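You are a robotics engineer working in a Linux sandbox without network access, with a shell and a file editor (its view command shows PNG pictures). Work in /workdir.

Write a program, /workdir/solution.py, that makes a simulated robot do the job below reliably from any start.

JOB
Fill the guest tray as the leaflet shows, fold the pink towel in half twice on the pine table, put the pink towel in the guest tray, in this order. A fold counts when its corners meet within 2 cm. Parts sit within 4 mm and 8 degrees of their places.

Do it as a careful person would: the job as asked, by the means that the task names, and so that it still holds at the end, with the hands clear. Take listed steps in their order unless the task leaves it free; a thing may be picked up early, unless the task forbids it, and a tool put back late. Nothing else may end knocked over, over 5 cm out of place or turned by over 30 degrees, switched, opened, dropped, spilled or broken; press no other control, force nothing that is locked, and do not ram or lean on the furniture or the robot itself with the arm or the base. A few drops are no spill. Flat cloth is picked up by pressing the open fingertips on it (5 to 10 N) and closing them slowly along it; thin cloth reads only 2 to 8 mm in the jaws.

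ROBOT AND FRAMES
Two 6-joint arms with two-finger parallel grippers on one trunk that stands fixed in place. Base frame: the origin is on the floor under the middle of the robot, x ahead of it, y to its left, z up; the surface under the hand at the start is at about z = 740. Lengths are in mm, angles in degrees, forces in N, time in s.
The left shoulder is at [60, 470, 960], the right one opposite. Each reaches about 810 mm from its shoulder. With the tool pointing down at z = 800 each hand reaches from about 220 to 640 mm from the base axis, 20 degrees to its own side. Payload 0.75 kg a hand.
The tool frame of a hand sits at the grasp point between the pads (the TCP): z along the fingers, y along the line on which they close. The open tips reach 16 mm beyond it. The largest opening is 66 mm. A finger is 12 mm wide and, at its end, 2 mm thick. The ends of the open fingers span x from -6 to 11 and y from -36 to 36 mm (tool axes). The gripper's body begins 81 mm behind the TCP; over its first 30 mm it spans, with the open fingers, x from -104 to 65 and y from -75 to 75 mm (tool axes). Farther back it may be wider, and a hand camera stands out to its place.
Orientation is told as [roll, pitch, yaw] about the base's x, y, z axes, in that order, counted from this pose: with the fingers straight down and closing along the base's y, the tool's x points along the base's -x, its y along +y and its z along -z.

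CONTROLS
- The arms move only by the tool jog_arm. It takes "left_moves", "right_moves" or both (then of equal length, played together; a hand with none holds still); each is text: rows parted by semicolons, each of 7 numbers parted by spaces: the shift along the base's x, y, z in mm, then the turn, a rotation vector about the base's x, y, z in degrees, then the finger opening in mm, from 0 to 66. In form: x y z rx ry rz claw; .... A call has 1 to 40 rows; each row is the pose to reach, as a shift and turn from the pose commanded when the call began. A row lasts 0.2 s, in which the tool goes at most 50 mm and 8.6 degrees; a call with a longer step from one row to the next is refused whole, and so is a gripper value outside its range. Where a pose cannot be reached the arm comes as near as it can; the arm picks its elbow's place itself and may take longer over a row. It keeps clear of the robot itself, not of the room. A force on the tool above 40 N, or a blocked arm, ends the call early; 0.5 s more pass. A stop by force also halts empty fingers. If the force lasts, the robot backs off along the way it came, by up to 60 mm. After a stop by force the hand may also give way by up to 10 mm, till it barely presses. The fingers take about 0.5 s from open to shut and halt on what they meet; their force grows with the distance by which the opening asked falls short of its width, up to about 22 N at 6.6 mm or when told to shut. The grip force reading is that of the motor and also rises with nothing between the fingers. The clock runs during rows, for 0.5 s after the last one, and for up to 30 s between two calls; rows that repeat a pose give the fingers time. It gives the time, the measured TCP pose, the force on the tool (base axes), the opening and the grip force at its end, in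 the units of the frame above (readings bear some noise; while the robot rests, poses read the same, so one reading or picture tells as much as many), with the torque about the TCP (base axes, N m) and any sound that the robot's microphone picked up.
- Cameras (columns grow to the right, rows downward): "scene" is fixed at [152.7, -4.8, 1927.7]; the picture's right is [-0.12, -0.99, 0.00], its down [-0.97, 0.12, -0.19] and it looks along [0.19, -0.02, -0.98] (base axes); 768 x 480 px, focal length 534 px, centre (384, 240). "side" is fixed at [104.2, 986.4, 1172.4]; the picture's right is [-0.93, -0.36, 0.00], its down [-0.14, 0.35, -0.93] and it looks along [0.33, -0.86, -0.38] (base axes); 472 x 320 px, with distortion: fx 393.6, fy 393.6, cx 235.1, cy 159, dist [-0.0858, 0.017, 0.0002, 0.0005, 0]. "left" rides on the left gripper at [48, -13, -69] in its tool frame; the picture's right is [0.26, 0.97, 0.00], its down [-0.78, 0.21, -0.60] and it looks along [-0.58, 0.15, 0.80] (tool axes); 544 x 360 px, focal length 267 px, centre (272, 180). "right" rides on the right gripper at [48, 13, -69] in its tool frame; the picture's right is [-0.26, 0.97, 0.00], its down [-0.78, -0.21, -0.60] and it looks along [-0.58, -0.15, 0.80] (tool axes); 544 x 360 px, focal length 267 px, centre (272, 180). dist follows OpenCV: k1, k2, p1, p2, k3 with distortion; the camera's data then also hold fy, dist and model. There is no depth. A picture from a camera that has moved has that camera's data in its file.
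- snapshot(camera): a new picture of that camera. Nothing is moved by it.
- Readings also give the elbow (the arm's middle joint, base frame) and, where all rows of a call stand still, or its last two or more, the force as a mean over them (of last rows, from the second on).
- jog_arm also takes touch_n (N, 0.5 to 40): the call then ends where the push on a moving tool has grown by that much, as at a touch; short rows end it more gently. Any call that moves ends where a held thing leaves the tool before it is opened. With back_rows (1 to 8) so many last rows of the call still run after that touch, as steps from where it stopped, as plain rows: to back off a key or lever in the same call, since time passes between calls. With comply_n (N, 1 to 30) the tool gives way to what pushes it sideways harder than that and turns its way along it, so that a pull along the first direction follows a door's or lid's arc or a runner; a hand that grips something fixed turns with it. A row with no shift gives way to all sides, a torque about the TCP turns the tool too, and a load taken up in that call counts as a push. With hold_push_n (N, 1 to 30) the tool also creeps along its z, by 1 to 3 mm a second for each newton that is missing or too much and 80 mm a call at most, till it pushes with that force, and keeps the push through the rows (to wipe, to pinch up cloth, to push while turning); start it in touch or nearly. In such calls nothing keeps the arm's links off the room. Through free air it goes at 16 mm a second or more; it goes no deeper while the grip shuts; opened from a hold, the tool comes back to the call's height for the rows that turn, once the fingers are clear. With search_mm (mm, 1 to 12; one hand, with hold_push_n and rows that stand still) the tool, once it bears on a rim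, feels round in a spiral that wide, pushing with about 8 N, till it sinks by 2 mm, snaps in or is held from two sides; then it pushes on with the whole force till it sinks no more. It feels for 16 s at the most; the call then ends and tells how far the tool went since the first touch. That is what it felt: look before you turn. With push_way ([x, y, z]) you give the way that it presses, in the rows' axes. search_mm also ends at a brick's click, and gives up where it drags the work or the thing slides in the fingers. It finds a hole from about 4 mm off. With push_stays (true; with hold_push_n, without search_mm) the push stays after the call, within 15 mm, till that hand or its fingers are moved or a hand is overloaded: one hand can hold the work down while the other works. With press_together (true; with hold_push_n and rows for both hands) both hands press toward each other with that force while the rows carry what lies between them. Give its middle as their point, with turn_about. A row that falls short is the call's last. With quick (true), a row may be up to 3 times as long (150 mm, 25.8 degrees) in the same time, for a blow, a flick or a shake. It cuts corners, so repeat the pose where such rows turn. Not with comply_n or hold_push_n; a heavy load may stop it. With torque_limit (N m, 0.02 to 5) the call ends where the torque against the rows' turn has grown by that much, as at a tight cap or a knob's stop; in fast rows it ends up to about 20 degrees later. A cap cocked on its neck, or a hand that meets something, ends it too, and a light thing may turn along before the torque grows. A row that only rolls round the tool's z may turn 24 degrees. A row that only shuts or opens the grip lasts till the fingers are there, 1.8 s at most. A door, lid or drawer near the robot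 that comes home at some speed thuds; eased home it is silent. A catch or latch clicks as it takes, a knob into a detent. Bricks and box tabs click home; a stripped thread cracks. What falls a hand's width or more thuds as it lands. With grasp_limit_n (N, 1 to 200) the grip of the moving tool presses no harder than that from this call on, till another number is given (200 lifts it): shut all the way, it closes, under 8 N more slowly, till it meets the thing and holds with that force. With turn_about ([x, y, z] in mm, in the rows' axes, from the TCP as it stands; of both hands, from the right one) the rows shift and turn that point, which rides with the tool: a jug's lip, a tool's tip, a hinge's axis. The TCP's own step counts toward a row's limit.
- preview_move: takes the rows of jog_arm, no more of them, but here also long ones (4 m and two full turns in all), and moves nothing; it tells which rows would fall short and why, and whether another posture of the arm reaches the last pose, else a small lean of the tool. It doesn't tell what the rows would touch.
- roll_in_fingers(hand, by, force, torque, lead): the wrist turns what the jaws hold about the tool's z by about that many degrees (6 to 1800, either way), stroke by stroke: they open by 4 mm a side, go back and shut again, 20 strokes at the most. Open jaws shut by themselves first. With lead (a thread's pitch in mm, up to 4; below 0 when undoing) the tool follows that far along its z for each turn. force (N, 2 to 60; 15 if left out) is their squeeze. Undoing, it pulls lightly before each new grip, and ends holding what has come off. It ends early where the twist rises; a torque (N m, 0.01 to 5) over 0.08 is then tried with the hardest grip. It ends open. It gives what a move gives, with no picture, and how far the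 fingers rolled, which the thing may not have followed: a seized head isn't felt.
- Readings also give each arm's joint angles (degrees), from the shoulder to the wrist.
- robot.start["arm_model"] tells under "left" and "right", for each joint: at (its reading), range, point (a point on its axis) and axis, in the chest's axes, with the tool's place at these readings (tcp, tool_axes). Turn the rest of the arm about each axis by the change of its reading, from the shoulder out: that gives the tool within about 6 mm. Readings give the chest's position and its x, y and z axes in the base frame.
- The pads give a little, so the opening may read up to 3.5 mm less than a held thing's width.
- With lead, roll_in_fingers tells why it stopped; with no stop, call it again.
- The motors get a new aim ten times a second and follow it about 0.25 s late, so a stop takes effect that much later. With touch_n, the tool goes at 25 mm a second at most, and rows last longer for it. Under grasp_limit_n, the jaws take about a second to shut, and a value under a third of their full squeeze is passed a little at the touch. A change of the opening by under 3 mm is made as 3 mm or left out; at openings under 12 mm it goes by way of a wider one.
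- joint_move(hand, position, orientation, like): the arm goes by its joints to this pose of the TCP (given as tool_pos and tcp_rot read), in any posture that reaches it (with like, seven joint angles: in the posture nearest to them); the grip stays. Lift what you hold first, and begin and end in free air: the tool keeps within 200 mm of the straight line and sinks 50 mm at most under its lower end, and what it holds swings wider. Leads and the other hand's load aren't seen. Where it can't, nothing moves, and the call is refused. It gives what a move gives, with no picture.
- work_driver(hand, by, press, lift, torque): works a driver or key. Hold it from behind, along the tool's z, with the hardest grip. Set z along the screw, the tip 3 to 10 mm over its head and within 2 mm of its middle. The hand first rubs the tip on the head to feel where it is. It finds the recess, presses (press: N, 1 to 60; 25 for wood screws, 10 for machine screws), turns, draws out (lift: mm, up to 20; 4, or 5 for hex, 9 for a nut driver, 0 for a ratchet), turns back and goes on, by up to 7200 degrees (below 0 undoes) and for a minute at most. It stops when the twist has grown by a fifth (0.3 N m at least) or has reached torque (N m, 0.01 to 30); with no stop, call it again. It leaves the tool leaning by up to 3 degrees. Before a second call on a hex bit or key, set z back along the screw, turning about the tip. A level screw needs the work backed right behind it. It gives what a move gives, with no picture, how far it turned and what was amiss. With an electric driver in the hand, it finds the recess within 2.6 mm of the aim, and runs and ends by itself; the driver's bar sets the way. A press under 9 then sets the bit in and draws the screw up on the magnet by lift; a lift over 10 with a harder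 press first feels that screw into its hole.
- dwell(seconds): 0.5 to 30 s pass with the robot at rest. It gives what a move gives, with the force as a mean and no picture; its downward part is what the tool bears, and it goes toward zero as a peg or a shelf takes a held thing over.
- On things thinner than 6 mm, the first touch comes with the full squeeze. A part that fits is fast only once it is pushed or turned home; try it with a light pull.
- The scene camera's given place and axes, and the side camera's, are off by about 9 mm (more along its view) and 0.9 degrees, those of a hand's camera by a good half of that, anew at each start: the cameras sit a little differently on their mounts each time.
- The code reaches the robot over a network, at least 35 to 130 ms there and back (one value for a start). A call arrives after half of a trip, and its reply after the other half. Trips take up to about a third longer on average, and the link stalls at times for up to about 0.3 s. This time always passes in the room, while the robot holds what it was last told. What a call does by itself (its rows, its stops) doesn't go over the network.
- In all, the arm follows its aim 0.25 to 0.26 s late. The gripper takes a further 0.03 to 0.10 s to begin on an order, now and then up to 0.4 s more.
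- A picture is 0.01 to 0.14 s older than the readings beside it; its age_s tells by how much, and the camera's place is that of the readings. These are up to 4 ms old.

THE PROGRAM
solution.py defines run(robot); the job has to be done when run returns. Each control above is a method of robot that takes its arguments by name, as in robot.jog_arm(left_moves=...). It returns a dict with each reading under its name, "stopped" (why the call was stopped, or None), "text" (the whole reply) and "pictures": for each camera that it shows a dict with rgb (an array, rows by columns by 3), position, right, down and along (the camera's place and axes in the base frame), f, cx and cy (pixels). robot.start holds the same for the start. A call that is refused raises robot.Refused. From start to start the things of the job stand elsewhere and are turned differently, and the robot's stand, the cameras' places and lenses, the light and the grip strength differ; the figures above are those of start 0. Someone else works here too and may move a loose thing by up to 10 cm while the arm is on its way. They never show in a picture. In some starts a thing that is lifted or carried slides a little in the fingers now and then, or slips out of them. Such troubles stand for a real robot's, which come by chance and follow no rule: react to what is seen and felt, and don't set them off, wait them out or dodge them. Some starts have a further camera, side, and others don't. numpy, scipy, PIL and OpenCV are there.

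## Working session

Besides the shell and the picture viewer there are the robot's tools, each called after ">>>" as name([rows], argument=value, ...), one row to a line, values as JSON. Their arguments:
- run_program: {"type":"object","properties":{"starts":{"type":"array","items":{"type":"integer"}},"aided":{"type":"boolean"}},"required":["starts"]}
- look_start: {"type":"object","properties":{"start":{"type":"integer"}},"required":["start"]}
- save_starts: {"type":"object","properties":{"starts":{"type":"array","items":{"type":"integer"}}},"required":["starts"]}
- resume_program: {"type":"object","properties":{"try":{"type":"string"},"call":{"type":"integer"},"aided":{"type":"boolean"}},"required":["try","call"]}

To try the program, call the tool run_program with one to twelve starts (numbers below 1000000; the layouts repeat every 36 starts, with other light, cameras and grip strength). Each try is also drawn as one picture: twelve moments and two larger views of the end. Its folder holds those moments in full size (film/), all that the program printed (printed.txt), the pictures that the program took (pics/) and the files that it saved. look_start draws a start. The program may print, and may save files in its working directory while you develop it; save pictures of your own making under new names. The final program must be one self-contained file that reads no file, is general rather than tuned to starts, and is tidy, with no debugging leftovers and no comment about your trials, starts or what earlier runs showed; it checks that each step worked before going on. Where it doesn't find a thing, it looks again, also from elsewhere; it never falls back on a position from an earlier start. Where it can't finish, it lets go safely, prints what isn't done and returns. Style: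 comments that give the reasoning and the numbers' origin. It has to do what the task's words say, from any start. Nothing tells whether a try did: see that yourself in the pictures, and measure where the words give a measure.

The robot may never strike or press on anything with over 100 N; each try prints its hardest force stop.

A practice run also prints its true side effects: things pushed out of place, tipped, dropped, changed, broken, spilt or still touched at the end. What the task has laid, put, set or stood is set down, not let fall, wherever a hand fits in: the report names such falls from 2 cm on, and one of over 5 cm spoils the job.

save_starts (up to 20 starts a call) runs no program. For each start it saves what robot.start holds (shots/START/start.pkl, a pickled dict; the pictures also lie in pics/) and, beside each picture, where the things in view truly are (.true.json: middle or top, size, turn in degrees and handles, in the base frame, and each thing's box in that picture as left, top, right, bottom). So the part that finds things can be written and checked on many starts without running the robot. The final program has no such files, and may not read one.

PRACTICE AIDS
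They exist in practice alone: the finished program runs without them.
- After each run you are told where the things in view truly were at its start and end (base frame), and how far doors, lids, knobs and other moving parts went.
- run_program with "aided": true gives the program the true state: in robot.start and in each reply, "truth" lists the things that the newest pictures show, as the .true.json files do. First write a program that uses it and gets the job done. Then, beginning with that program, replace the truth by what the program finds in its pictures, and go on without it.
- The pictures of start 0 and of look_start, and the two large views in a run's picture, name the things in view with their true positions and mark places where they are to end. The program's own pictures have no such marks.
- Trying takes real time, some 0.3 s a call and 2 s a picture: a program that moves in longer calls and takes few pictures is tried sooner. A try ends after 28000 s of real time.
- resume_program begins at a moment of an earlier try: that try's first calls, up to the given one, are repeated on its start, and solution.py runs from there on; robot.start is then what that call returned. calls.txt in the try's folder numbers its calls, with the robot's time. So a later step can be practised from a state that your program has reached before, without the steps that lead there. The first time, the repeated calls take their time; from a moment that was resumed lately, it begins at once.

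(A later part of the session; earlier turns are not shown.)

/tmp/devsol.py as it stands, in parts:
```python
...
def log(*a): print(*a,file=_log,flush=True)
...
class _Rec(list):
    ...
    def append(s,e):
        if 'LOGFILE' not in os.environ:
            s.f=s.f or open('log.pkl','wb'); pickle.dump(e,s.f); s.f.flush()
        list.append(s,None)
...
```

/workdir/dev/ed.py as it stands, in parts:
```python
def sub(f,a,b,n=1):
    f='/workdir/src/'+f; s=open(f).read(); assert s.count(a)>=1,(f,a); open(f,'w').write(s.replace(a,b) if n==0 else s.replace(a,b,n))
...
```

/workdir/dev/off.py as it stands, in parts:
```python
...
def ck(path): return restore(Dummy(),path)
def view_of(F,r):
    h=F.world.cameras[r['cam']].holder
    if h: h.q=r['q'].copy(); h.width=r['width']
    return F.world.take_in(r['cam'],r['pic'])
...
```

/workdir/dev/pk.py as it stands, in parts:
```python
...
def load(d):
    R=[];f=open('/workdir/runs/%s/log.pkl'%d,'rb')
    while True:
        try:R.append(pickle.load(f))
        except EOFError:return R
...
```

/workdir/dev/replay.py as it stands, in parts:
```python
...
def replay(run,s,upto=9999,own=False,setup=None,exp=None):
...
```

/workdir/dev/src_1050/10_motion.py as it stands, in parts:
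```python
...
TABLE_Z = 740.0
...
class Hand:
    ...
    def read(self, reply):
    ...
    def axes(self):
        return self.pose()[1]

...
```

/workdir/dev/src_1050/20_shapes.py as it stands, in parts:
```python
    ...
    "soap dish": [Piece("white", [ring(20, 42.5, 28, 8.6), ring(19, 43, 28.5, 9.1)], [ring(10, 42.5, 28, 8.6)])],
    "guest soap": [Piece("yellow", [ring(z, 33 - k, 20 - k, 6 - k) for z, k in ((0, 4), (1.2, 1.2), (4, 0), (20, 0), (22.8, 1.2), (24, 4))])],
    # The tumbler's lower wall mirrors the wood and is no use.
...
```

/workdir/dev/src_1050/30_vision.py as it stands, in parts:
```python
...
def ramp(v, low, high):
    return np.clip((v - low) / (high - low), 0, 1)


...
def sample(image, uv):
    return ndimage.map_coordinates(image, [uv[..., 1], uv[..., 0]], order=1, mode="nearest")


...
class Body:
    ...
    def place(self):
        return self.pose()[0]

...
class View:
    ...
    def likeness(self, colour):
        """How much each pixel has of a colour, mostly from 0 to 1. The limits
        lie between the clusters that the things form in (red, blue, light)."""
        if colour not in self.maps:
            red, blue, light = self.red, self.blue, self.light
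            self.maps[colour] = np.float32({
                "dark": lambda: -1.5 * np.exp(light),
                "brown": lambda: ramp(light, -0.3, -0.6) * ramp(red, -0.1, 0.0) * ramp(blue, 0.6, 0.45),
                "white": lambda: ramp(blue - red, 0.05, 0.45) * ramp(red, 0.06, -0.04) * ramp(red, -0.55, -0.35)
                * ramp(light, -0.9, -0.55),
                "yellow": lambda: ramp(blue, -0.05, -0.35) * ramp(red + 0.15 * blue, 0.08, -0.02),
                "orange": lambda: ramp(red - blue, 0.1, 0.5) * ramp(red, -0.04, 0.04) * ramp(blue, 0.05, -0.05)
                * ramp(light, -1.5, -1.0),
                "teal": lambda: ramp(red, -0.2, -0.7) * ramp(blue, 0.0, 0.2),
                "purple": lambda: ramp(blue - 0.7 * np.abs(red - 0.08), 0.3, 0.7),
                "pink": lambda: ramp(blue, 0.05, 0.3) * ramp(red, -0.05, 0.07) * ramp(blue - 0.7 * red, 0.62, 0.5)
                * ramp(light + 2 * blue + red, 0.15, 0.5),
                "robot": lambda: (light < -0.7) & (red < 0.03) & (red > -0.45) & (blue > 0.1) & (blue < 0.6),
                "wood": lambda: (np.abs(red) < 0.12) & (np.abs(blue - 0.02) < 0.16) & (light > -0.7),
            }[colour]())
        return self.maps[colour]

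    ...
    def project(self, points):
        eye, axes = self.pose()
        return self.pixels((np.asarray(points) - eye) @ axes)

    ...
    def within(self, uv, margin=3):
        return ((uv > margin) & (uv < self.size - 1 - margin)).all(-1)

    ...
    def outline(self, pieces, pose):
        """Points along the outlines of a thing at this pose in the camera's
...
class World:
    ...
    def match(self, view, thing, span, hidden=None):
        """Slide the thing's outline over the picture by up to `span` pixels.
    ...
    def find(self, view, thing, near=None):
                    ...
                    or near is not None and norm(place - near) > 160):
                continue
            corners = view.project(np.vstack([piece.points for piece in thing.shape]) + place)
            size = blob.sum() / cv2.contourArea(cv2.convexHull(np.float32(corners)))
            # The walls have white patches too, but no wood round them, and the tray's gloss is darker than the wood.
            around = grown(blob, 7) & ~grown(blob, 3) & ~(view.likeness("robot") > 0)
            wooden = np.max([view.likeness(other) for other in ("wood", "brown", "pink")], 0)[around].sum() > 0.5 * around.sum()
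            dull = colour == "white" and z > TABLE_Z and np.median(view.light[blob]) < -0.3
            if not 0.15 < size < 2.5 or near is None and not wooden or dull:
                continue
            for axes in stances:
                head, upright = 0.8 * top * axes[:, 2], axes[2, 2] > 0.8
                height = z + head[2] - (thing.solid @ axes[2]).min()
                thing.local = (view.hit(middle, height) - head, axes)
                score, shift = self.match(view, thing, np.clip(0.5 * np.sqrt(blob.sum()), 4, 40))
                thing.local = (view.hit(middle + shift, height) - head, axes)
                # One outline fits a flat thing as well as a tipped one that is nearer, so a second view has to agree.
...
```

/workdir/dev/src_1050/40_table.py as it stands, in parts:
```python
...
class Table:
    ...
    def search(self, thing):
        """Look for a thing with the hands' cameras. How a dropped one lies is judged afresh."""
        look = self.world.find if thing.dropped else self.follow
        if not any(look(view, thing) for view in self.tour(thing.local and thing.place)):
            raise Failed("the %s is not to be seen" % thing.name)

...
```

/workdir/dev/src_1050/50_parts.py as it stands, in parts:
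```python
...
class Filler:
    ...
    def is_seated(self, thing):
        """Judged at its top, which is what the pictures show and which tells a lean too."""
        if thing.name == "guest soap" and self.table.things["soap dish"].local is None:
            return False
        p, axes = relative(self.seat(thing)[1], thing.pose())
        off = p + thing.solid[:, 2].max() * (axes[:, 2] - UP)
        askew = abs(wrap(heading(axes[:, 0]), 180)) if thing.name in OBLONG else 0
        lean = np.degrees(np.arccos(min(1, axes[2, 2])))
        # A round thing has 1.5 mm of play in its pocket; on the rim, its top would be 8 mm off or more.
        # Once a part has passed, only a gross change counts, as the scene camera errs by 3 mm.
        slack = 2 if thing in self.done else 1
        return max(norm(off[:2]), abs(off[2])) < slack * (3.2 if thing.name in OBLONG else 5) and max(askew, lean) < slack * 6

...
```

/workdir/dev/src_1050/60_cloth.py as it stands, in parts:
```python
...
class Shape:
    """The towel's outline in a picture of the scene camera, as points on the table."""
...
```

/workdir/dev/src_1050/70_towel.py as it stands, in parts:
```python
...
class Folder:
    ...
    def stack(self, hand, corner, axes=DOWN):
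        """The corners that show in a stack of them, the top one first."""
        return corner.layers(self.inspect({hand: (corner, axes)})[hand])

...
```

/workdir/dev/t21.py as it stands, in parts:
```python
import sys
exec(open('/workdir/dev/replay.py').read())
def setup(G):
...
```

View /workdir/view/a.png

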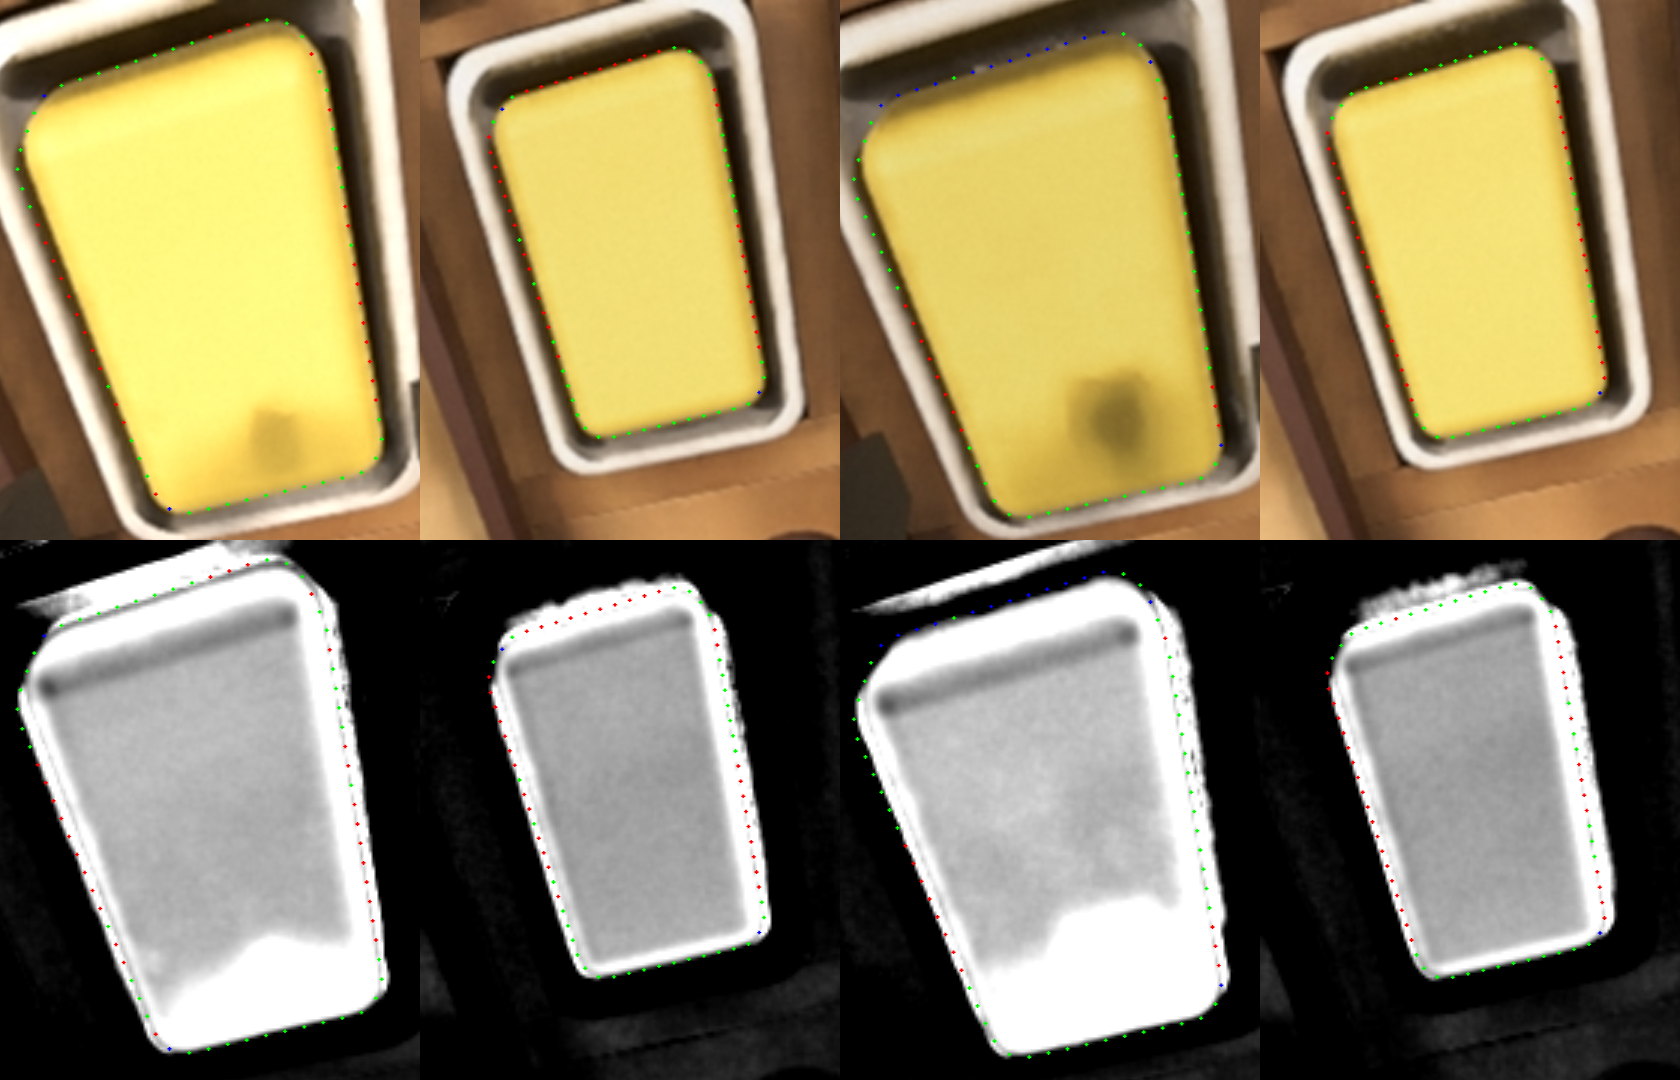

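```bash
cd /workdir; python3 - <<'EOF'
exec(open('/workdir/dev/ed.py').read())
sub('src/30_vision.py','''ramp(red + 0.15 * blue, 0.08, -0.02),
''','''ramp(red + 0.15 * blue, 0.08, -0.02) * ramp(light, -1.2, -0.5),
''')
sub('src/30_vision.py','''            if not 0.15 < size < 2.5 or near is None and not wooden or dull:''','''            if not 0.15 < size < 2.5 or near is None and z == TABLE_Z and not wooden or dull:''')
EOF
cat > /tmp/s2.py <<'EOF'
exec(open('/workdir/dev/replay.py').read())
import sys,re
def go(run,s,upto,new):
    out=[]
    def setup(G):
        if new:
            old=G['View'].likeness
            G['View'].likeness=lambda v,c:old(v,c)*np.float32(G['ramp'](v.light,*new)) if c=='yellow' else old(v,c)
        def f(W,view,thing,ok,L):
            if thing.name=='guest soap' and L and (thing.holder or thing.place[2]>745):
                e=G['err'](thing); out.append('%d%s:%s%d/%d t%s'%(len(G['REC'])-1,'h' if thing.holder else '','' if ok else '!',L['good'].sum(),L['shown'].sum(),re.search(r'tilt ([\d.]+)',e).group(1)))
        G['ONFIT'].append(f)
    replay(run,s,upto=upto,own=True,setup=setup); print(s,new,' '.join(out),flush=True)
for s in sys.argv[1:]:
    for new in (None,(-1.2,-.5)): go('087',int(s),46,new)
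EOF
python3 /tmp/s2.py 195 182 209 > /tmp/a1.txt & python3 /tmp/s2.py 201 212 192 > /tmp/a2.txt; wait; cat /tmp/a1.txt /tmp/a2.txt
```

```text
195 None 31h:61/61 t0.5 32h:61/61 t0.3 37h:68/68 t0.5 38h:65/68 t0.2 39h:68/68 t0.6 40h:!32/62 t0.6 40h:61/61 t1.5 41h:!33/60 t0.4 41h:45/61 t5.5 42:41/68 t6.9 43:54/70 t6.4 44:!34/68 t6.5 44:37/67 t5.1 45:36/64 t6.0 46:!18/70 t6.0
diverged at look 44
195 (-1.2, -0.5) 31h:61/61 t0.5 32h:61/61 t0.3 37h:68/68 t0.5 38h:67/68 t0.2 39h:67/68 t0.6 40h:!32/62 t0.7 40h:61/61 t1.5 41h:51/61 t0.5 42:62/69 t1.3 43:61/70 t1.8
182 None 28h:62/62 t0.6 29h:64/65 t0.3 34h:68/68 t0.6 35h:64/68 t0.4 36h:54/55 t0.6 37h:51/53 t0.5 38:42/47 t1.2 39:57/68 t1.2 44:!27/70 t1.2 45:57/68 t1.3
diverged at look 40
182 (-1.2, -0.5) 28h:62/62 t0.6 29h:64/65 t0.3 34h:68/68 t0.6 35h:64/68 t0.4 36h:54/55 t0.6 37h:52/53 t0.5 38:47/47 t1.1 39:57/68 t1.2
209 None 28h:57/62 t0.1 29h:57/63 t0.2 34h:71/72 t0.6 39h:78/78 t0.9 40h:61/76 t0.3 41h:!40/71 t0.3 41h:57/60 t1.7 42h:63/73 t0.1 43:32/51 t1.4 44:40/45 t1.5
209 (-1.2, -0.5) 28h:57/62 t0.1 29h:56/63 t0.2 34h:71/72 t0.6 39h:78/78 t0.9 40h:60/76 t0.3 41h:!42/71 t0.3 41h:60/60 t1.7 42h:64/73 t0.0 43:54/54 t1.1 44:40/45 t1.4
201 None 28h:70/70 t1.3 29h:77/77 t0.1 34h:72/73 t0.3 35h:55/60 t0.7 36h:54/63 t0.4 37h:46/56 t0.5 38:32/57 t1.3 39:53/63 t2.6 42:57/63 t3.3
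201 (-1.2, -0.5) 28h:70/70 t1.3 29h:77/77 t0.1 34h:72/73 t0.3 35h:60/60 t0.9 36h:62/62 t0.7 37h:54/56 t0.7 38:57/57 t1.4 39:54/63 t2.1 42:55/63 t2.4
212 None 28h:64/65 t1.0 29h:64/64 t0.3 34h:68/68 t1.3 35h:65/66 t0.6 36h:57/58 t0.7 37h:47/47 t0.1 38:51/55 t0.7 39:50/59 t0.4 45:52/59 t0.5
CRASH AttributeError("'Rig' object has no attribute 'note'")
212 (-1.2, -0.5) 
192 None 28h:59/64 t1.4 29h:65/65 t0.3 37h:60/63 t0.6 38h:57/61 t0.5 39h:44/45 t0.2 40h:55/57 t0.4 41:69/70 t2.1 42:52/63 t2.4
192 (-1.2, -0.5) 28h:59/64 t1.4 29h:65/65 t0.3 37h:60/63 t0.6 38h:57/61 t0.5 39h:44/45 t0.3 40h:56/57 t0.4 41:64/70 t4.9 42:53/63 t5.6
Traceback (most recent call last):
  File "<stdin>", line 2, in <module>
  File "<string>", line 2, in sub
FileNotFoundError: [Errno 2] No such file or directory: '/workdir/src/src/30_vision.py'
```

```bash
cd /workdir; sed -i 's/    for new in (None,(-1.2,-.5)): go/    for new in ((-1.5,-.8),(-1.2,-.5),(-1.0,-.3)): go/; s/out.append(.%d%s:%s%d\/%d t%s.%(/out.append("%d%s:%s%d\/%d t%s"%(/; s/r.tilt (\[\\d.\]+)./r"tilt (.*)"/' /tmp/s2.py; python3 /tmp/s2.py 192 195 > /tmp/a1.txt & python3 /tmp/s2.py 212 203 > /tmp/a2.txt; wait; cat /tmp/a1.txt /tmp/a2.txt; grep -E "LOOK|guest soap|PLAN|FAILED" runs/087_start212/log.txt | head -24 | cut -c1-110
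```

```text
192 (-1.5, -0.8) 28h:59/64 t1.4/0 29h:65/65 t0.3/1 37h:60/63 t0.6/0 38h:57/61 t0.5/0 39h:44/45 t0.3/1 40h:56/57 t0.4/1 41:68/70 t2.1/0 42:52/63 t2.3/0
192 (-1.2, -0.5) 28h:59/64 t1.4/0 29h:65/65 t0.3/1 37h:60/63 t0.6/0 38h:57/61 t0.5/0 39h:44/45 t0.3/1 40h:56/57 t0.4/1 41:64/70 t4.9/0 42:53/63 t5.6/0
192 (-1.0, -0.3) 28h:60/64 t1.4/0 29h:65/65 t0.3/1 37h:61/63 t0.6/0 38h:58/61 t0.5/0 39h:44/45 t0.3/1 40h:56/57 t0.5/1 41:64/70 t4.9/0 42:53/63 t5.4/0
diverged at look 44
195 (-1.5, -0.8) 31h:61/61 t0.5/0 32h:61/61 t0.3/1 37h:68/68 t0.5/0 38h:67/68 t0.2/0 39h:67/68 t0.6/1 40h:!33/63 t0.7/3 40h:61/61 t1.5/3 41h:49/61 t0.4/2 42:54/68 t3.3/0 43:56/70 t3.5/0
diverged at look 44
195 (-1.2, -0.5) 31h:61/61 t0.5/0 32h:61/61 t0.3/1 37h:68/68 t0.5/0 38h:67/68 t0.2/0 39h:67/68 t0.6/1 40h:!32/62 t0.7/3 40h:61/61 t1.5/3 41h:51/61 t0.5/2 42:62/69 t1.3/0 43:61/70 t1.8/0
diverged at look 44
195 (-1.0, -0.3) 31h:60/61 t0.5/0 32h:61/61 t0.3/1 37h:68/68 t0.5/0 38h:67/68 t0.2/0 39h:67/68 t0.6/1 40h:!33/62 t0.7/3 40h:61/61 t1.5/3 41h:61/61 t0.8/2 42:69/69 t1.1/0 43:63/70 t1.7/0
212 (-1.5, -0.8) 28h:64/65 t1.0/0 29h:64/64 t0.3/1 34h:68/68 t1.3/0 35h:65/66 t0.6/0 36h:57/58 t0.7/0 37h:47/47 t0.1/1 38:52/55 t0.5/0 39:50/59 t0.3/0 45:52/59 t0.4/0
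CRASH AttributeError("'Rig' object has no attribute 'note'")
212 (-1.2, -0.5) 
CRASH AttributeError("'Rig' object has no attribute 'note'")
212 (-1.0, -0.3) 
203 (-1.5, -0.8) 28h:71/71 t0.8/0 29h:71/71 t0.1/0 34h:71/71 t0.4/0 35h:57/57 t0.3/0 36h:53/53 t0.5/0 37h:60/60 t0.2/1 38:58/58 t0.7/0 39:58/70 t0.7/0 44:!26/49 t0.7/0 45:57/70 t0.8/0
CRASH AttributeError("'Rig' object has no attribute 'note'")
203 (-1.2, -0.5) 28h:71/71 t0.8/0 29h:71/71 t0.1/0 34h:71/71 t0.4/0 35h:57/57 t0.3/0 36h:53/53 t0.5/0 37h:60/60 t0.2/1 38:57/58 t0.7/0 39:61/70 t0.7/0
CRASH AttributeError("'Rig' object has no attribute 'note'")
203 (-1.0, -0.3) 28h:71/71 t0.8/0 29h:69/71 t0.1/0 34h:71/71 t0.4/0 35h:57/57 t0.3/0 36h:53/53 t0.5/0 37h:60/60 t0.2/1 38:58/59 t0.7/0 39:67/70 t0.7/0
LOOK 0 scene t=6.0 call 4
   fit guest soap True 62/63/63 chi 3.5 sd 0.34 err [ 1.   5.2 -0. ] yaw -0.8 tilt 0.0/0
LOOK 1 left t=11.3 call 6
LOOK 2 right t=11.3 call 7
LOOK 3 left t=16.0 call 9
   fit guest soap False 22/22/22 chi 0.6 sd 0.15 
LOOK 4 right t=16.0 call 10
LOOK 5 left t=19.1 call 12
LOOK 6 right t=19.1 call 13
LOOK 7 left t=23.0 call 15
   fit guest soap True 67/70/70 chi 4.7 sd 0.32 err [ 5.2  1.  -0.1] yaw -0.1 tilt 0.0/0
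LOOK 8 right t=23.0 call 16
   fit guest soap True 47/53/53 chi 9.4 sd 0.20 err [ 6.1 -2.2 -0. ] yaw -0.2 tilt 0.0/0
LOOK 9 left t=26.6 call 18
   fit guest soap False 13/13/13 chi 1.9 sd 0.26 
LOOK 10 right t=26.6 call 19
LOOK 11 scene t=30.3 call 21
   fit guest soap True 62/62/62 chi 4.0 sd 0.35 err [ 5.9 -2.4 -0.1] yaw 0.0 tilt 0.0/0
PLAN soap dish left tilt 0 w 56 spot [312.   0. 740.] 
LOOK 12 left t=34.3 call 23
LOOK 13 left t=36.1 call 25
LOOK 14 left t=39.9 call 29
LOOK 15 left t=64.2 call 49
LOOK 16 left t=68.2 call 53
```

```bash
cd /workdir; python3 - <<'EOF'
exec(open('/workdir/dev/ed.py').read())
sub('30_vision.py','''ramp(red + 0.15 * blue, 0.08, -0.02),
''','''ramp(red + 0.15 * blue, 0.08, -0.02) * ramp(light, -1.35, -0.6),
''')
sub('30_vision.py','''            if not 0.15 < size < 2.5 or near is None and not wooden or dull:''','''            if not 0.15 < size < 2.5 or near is None and z == TABLE_Z and not wooden or dull:''')
sub('50_parts.py','''        lean = np.degrees(np.arccos(min(1, axes[2, 2])))
''','''        # The soap's round edges tell its lean to 5 degrees only. But on the dish's rim it would lean by 15.
        lean = np.degrees(np.arccos(min(1, axes[2, 2]))) - 4 * (thing.name == "guest soap")
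''')
EOF
cat > /tmp/ear.py <<'EOF'
exec(open('/workdir/dev/off.py').read())
ims=[];rows=[]
for b in ('087','084'):
  for d in sorted(glob.glob('runs/%s_start*'%b)):
    R=None; cks=sorted(glob.glob(d+'/ck_fold2*'))
    if not cks: continue
    F=ck(cks[0])
    for B in [*F.world.things.values(),*F.world.cameras.values(),*F.world.fingers.values()]:
        if 'pieces' in B.__dict__: B.shape=B.__dict__.pop('pieces')
    for l in open(d+'/log.txt'):
        if l.startswith('LOOK'):
            n=int(l.split()[1])
            if 'scene' in l: sc=n
        if re.match(r'  SEEN[23]',l):
            R=R or load(os.path.basename(d))
            sh=Shape(view_of(F,R[sc])); v=view_of(F,R[n]); rows.append((d.split('start')[1],l[6],sh.outline,sh.view.project,v,sh.view))
            out=[]
            lo,hi=sh.outline.min(0),sh.outline.max(0)
            for view in (sh.view,v):
                grid=np.stack(np.meshgrid(np.arange(lo[0],lo[0]+240,1.),np.arange(lo[1],lo[1]+240,1.),[TABLE_Z+24+5*(l[6]=='3')],indexing='ij'),-1)[:,:,0]
                uv=view.project(grid)
                shade=sample(np.log(view.planes[1]),uv); pink=(sample(view.likeness('pink'),uv)>.5)&view.within(uv)
                out.append((shade,pink,sample(view.likeness('robot'),uv)>.5))
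            rows[-1]=(b,d.split('start')[1],l[6],out)
pickle.dump(rows,open('/tmp/ears.pkl','wb')); print(len(rows))
EOF
time python3 /tmp/ear.py; cat > /tmp/ear2.py <<'EOF'
import pickle,numpy as np,cv2,sys
from scipy import ndimage
rows=pickle.load(open('/tmp/ears.pkl','rb')); ims=[]; k=int(sys.argv[1]); blur=float(sys.argv[2]); th=float(sys.argv[3])
for b,s,st,out in rows:
    if b=='084' and len(ims)>=60: break
    shade,pink,robot=out[k]
    inner=ndimage.distance_transform_edt(np.pad(ndimage.binary_fill_holes(ndimage.binary_closing(pink,iterations=2)),1))[1:-1,1:-1]>(24 if k==0 else 12)
    fine,coarse=(ndimage.gaussian_gradient_magnitude(shade,x) for x in (blur,3.3*blur))
    e=(fine-coarse>th)&inner
    im=np.uint8(np.clip((shade-np.median(shade[pink]))*250+150,0,255)); im=np.dstack([im]*3); im[~inner]//=2; im[e]=(0,0,255)
    ims.append(cv2.putText(cv2.resize(im,(168,168),interpolation=cv2.INTER_AREA),'%s S%s %d'%(s,st,e.sum()),(2,164),0,.45,(0,255,255),1))
ims+=[ims[0]*0]*(-len(ims)%10)
cv2.imwrite('/workdir/view/a.png',np.vstack([np.hstack(ims[k:k+10]) for k in range(0,len(ims),10)]))
EOF
python3 /tmp/ear2.py 0 1.5 0.012
```

```text
79
real	0m10.276s
user	0m7.485s
sys	0m2.417s
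```

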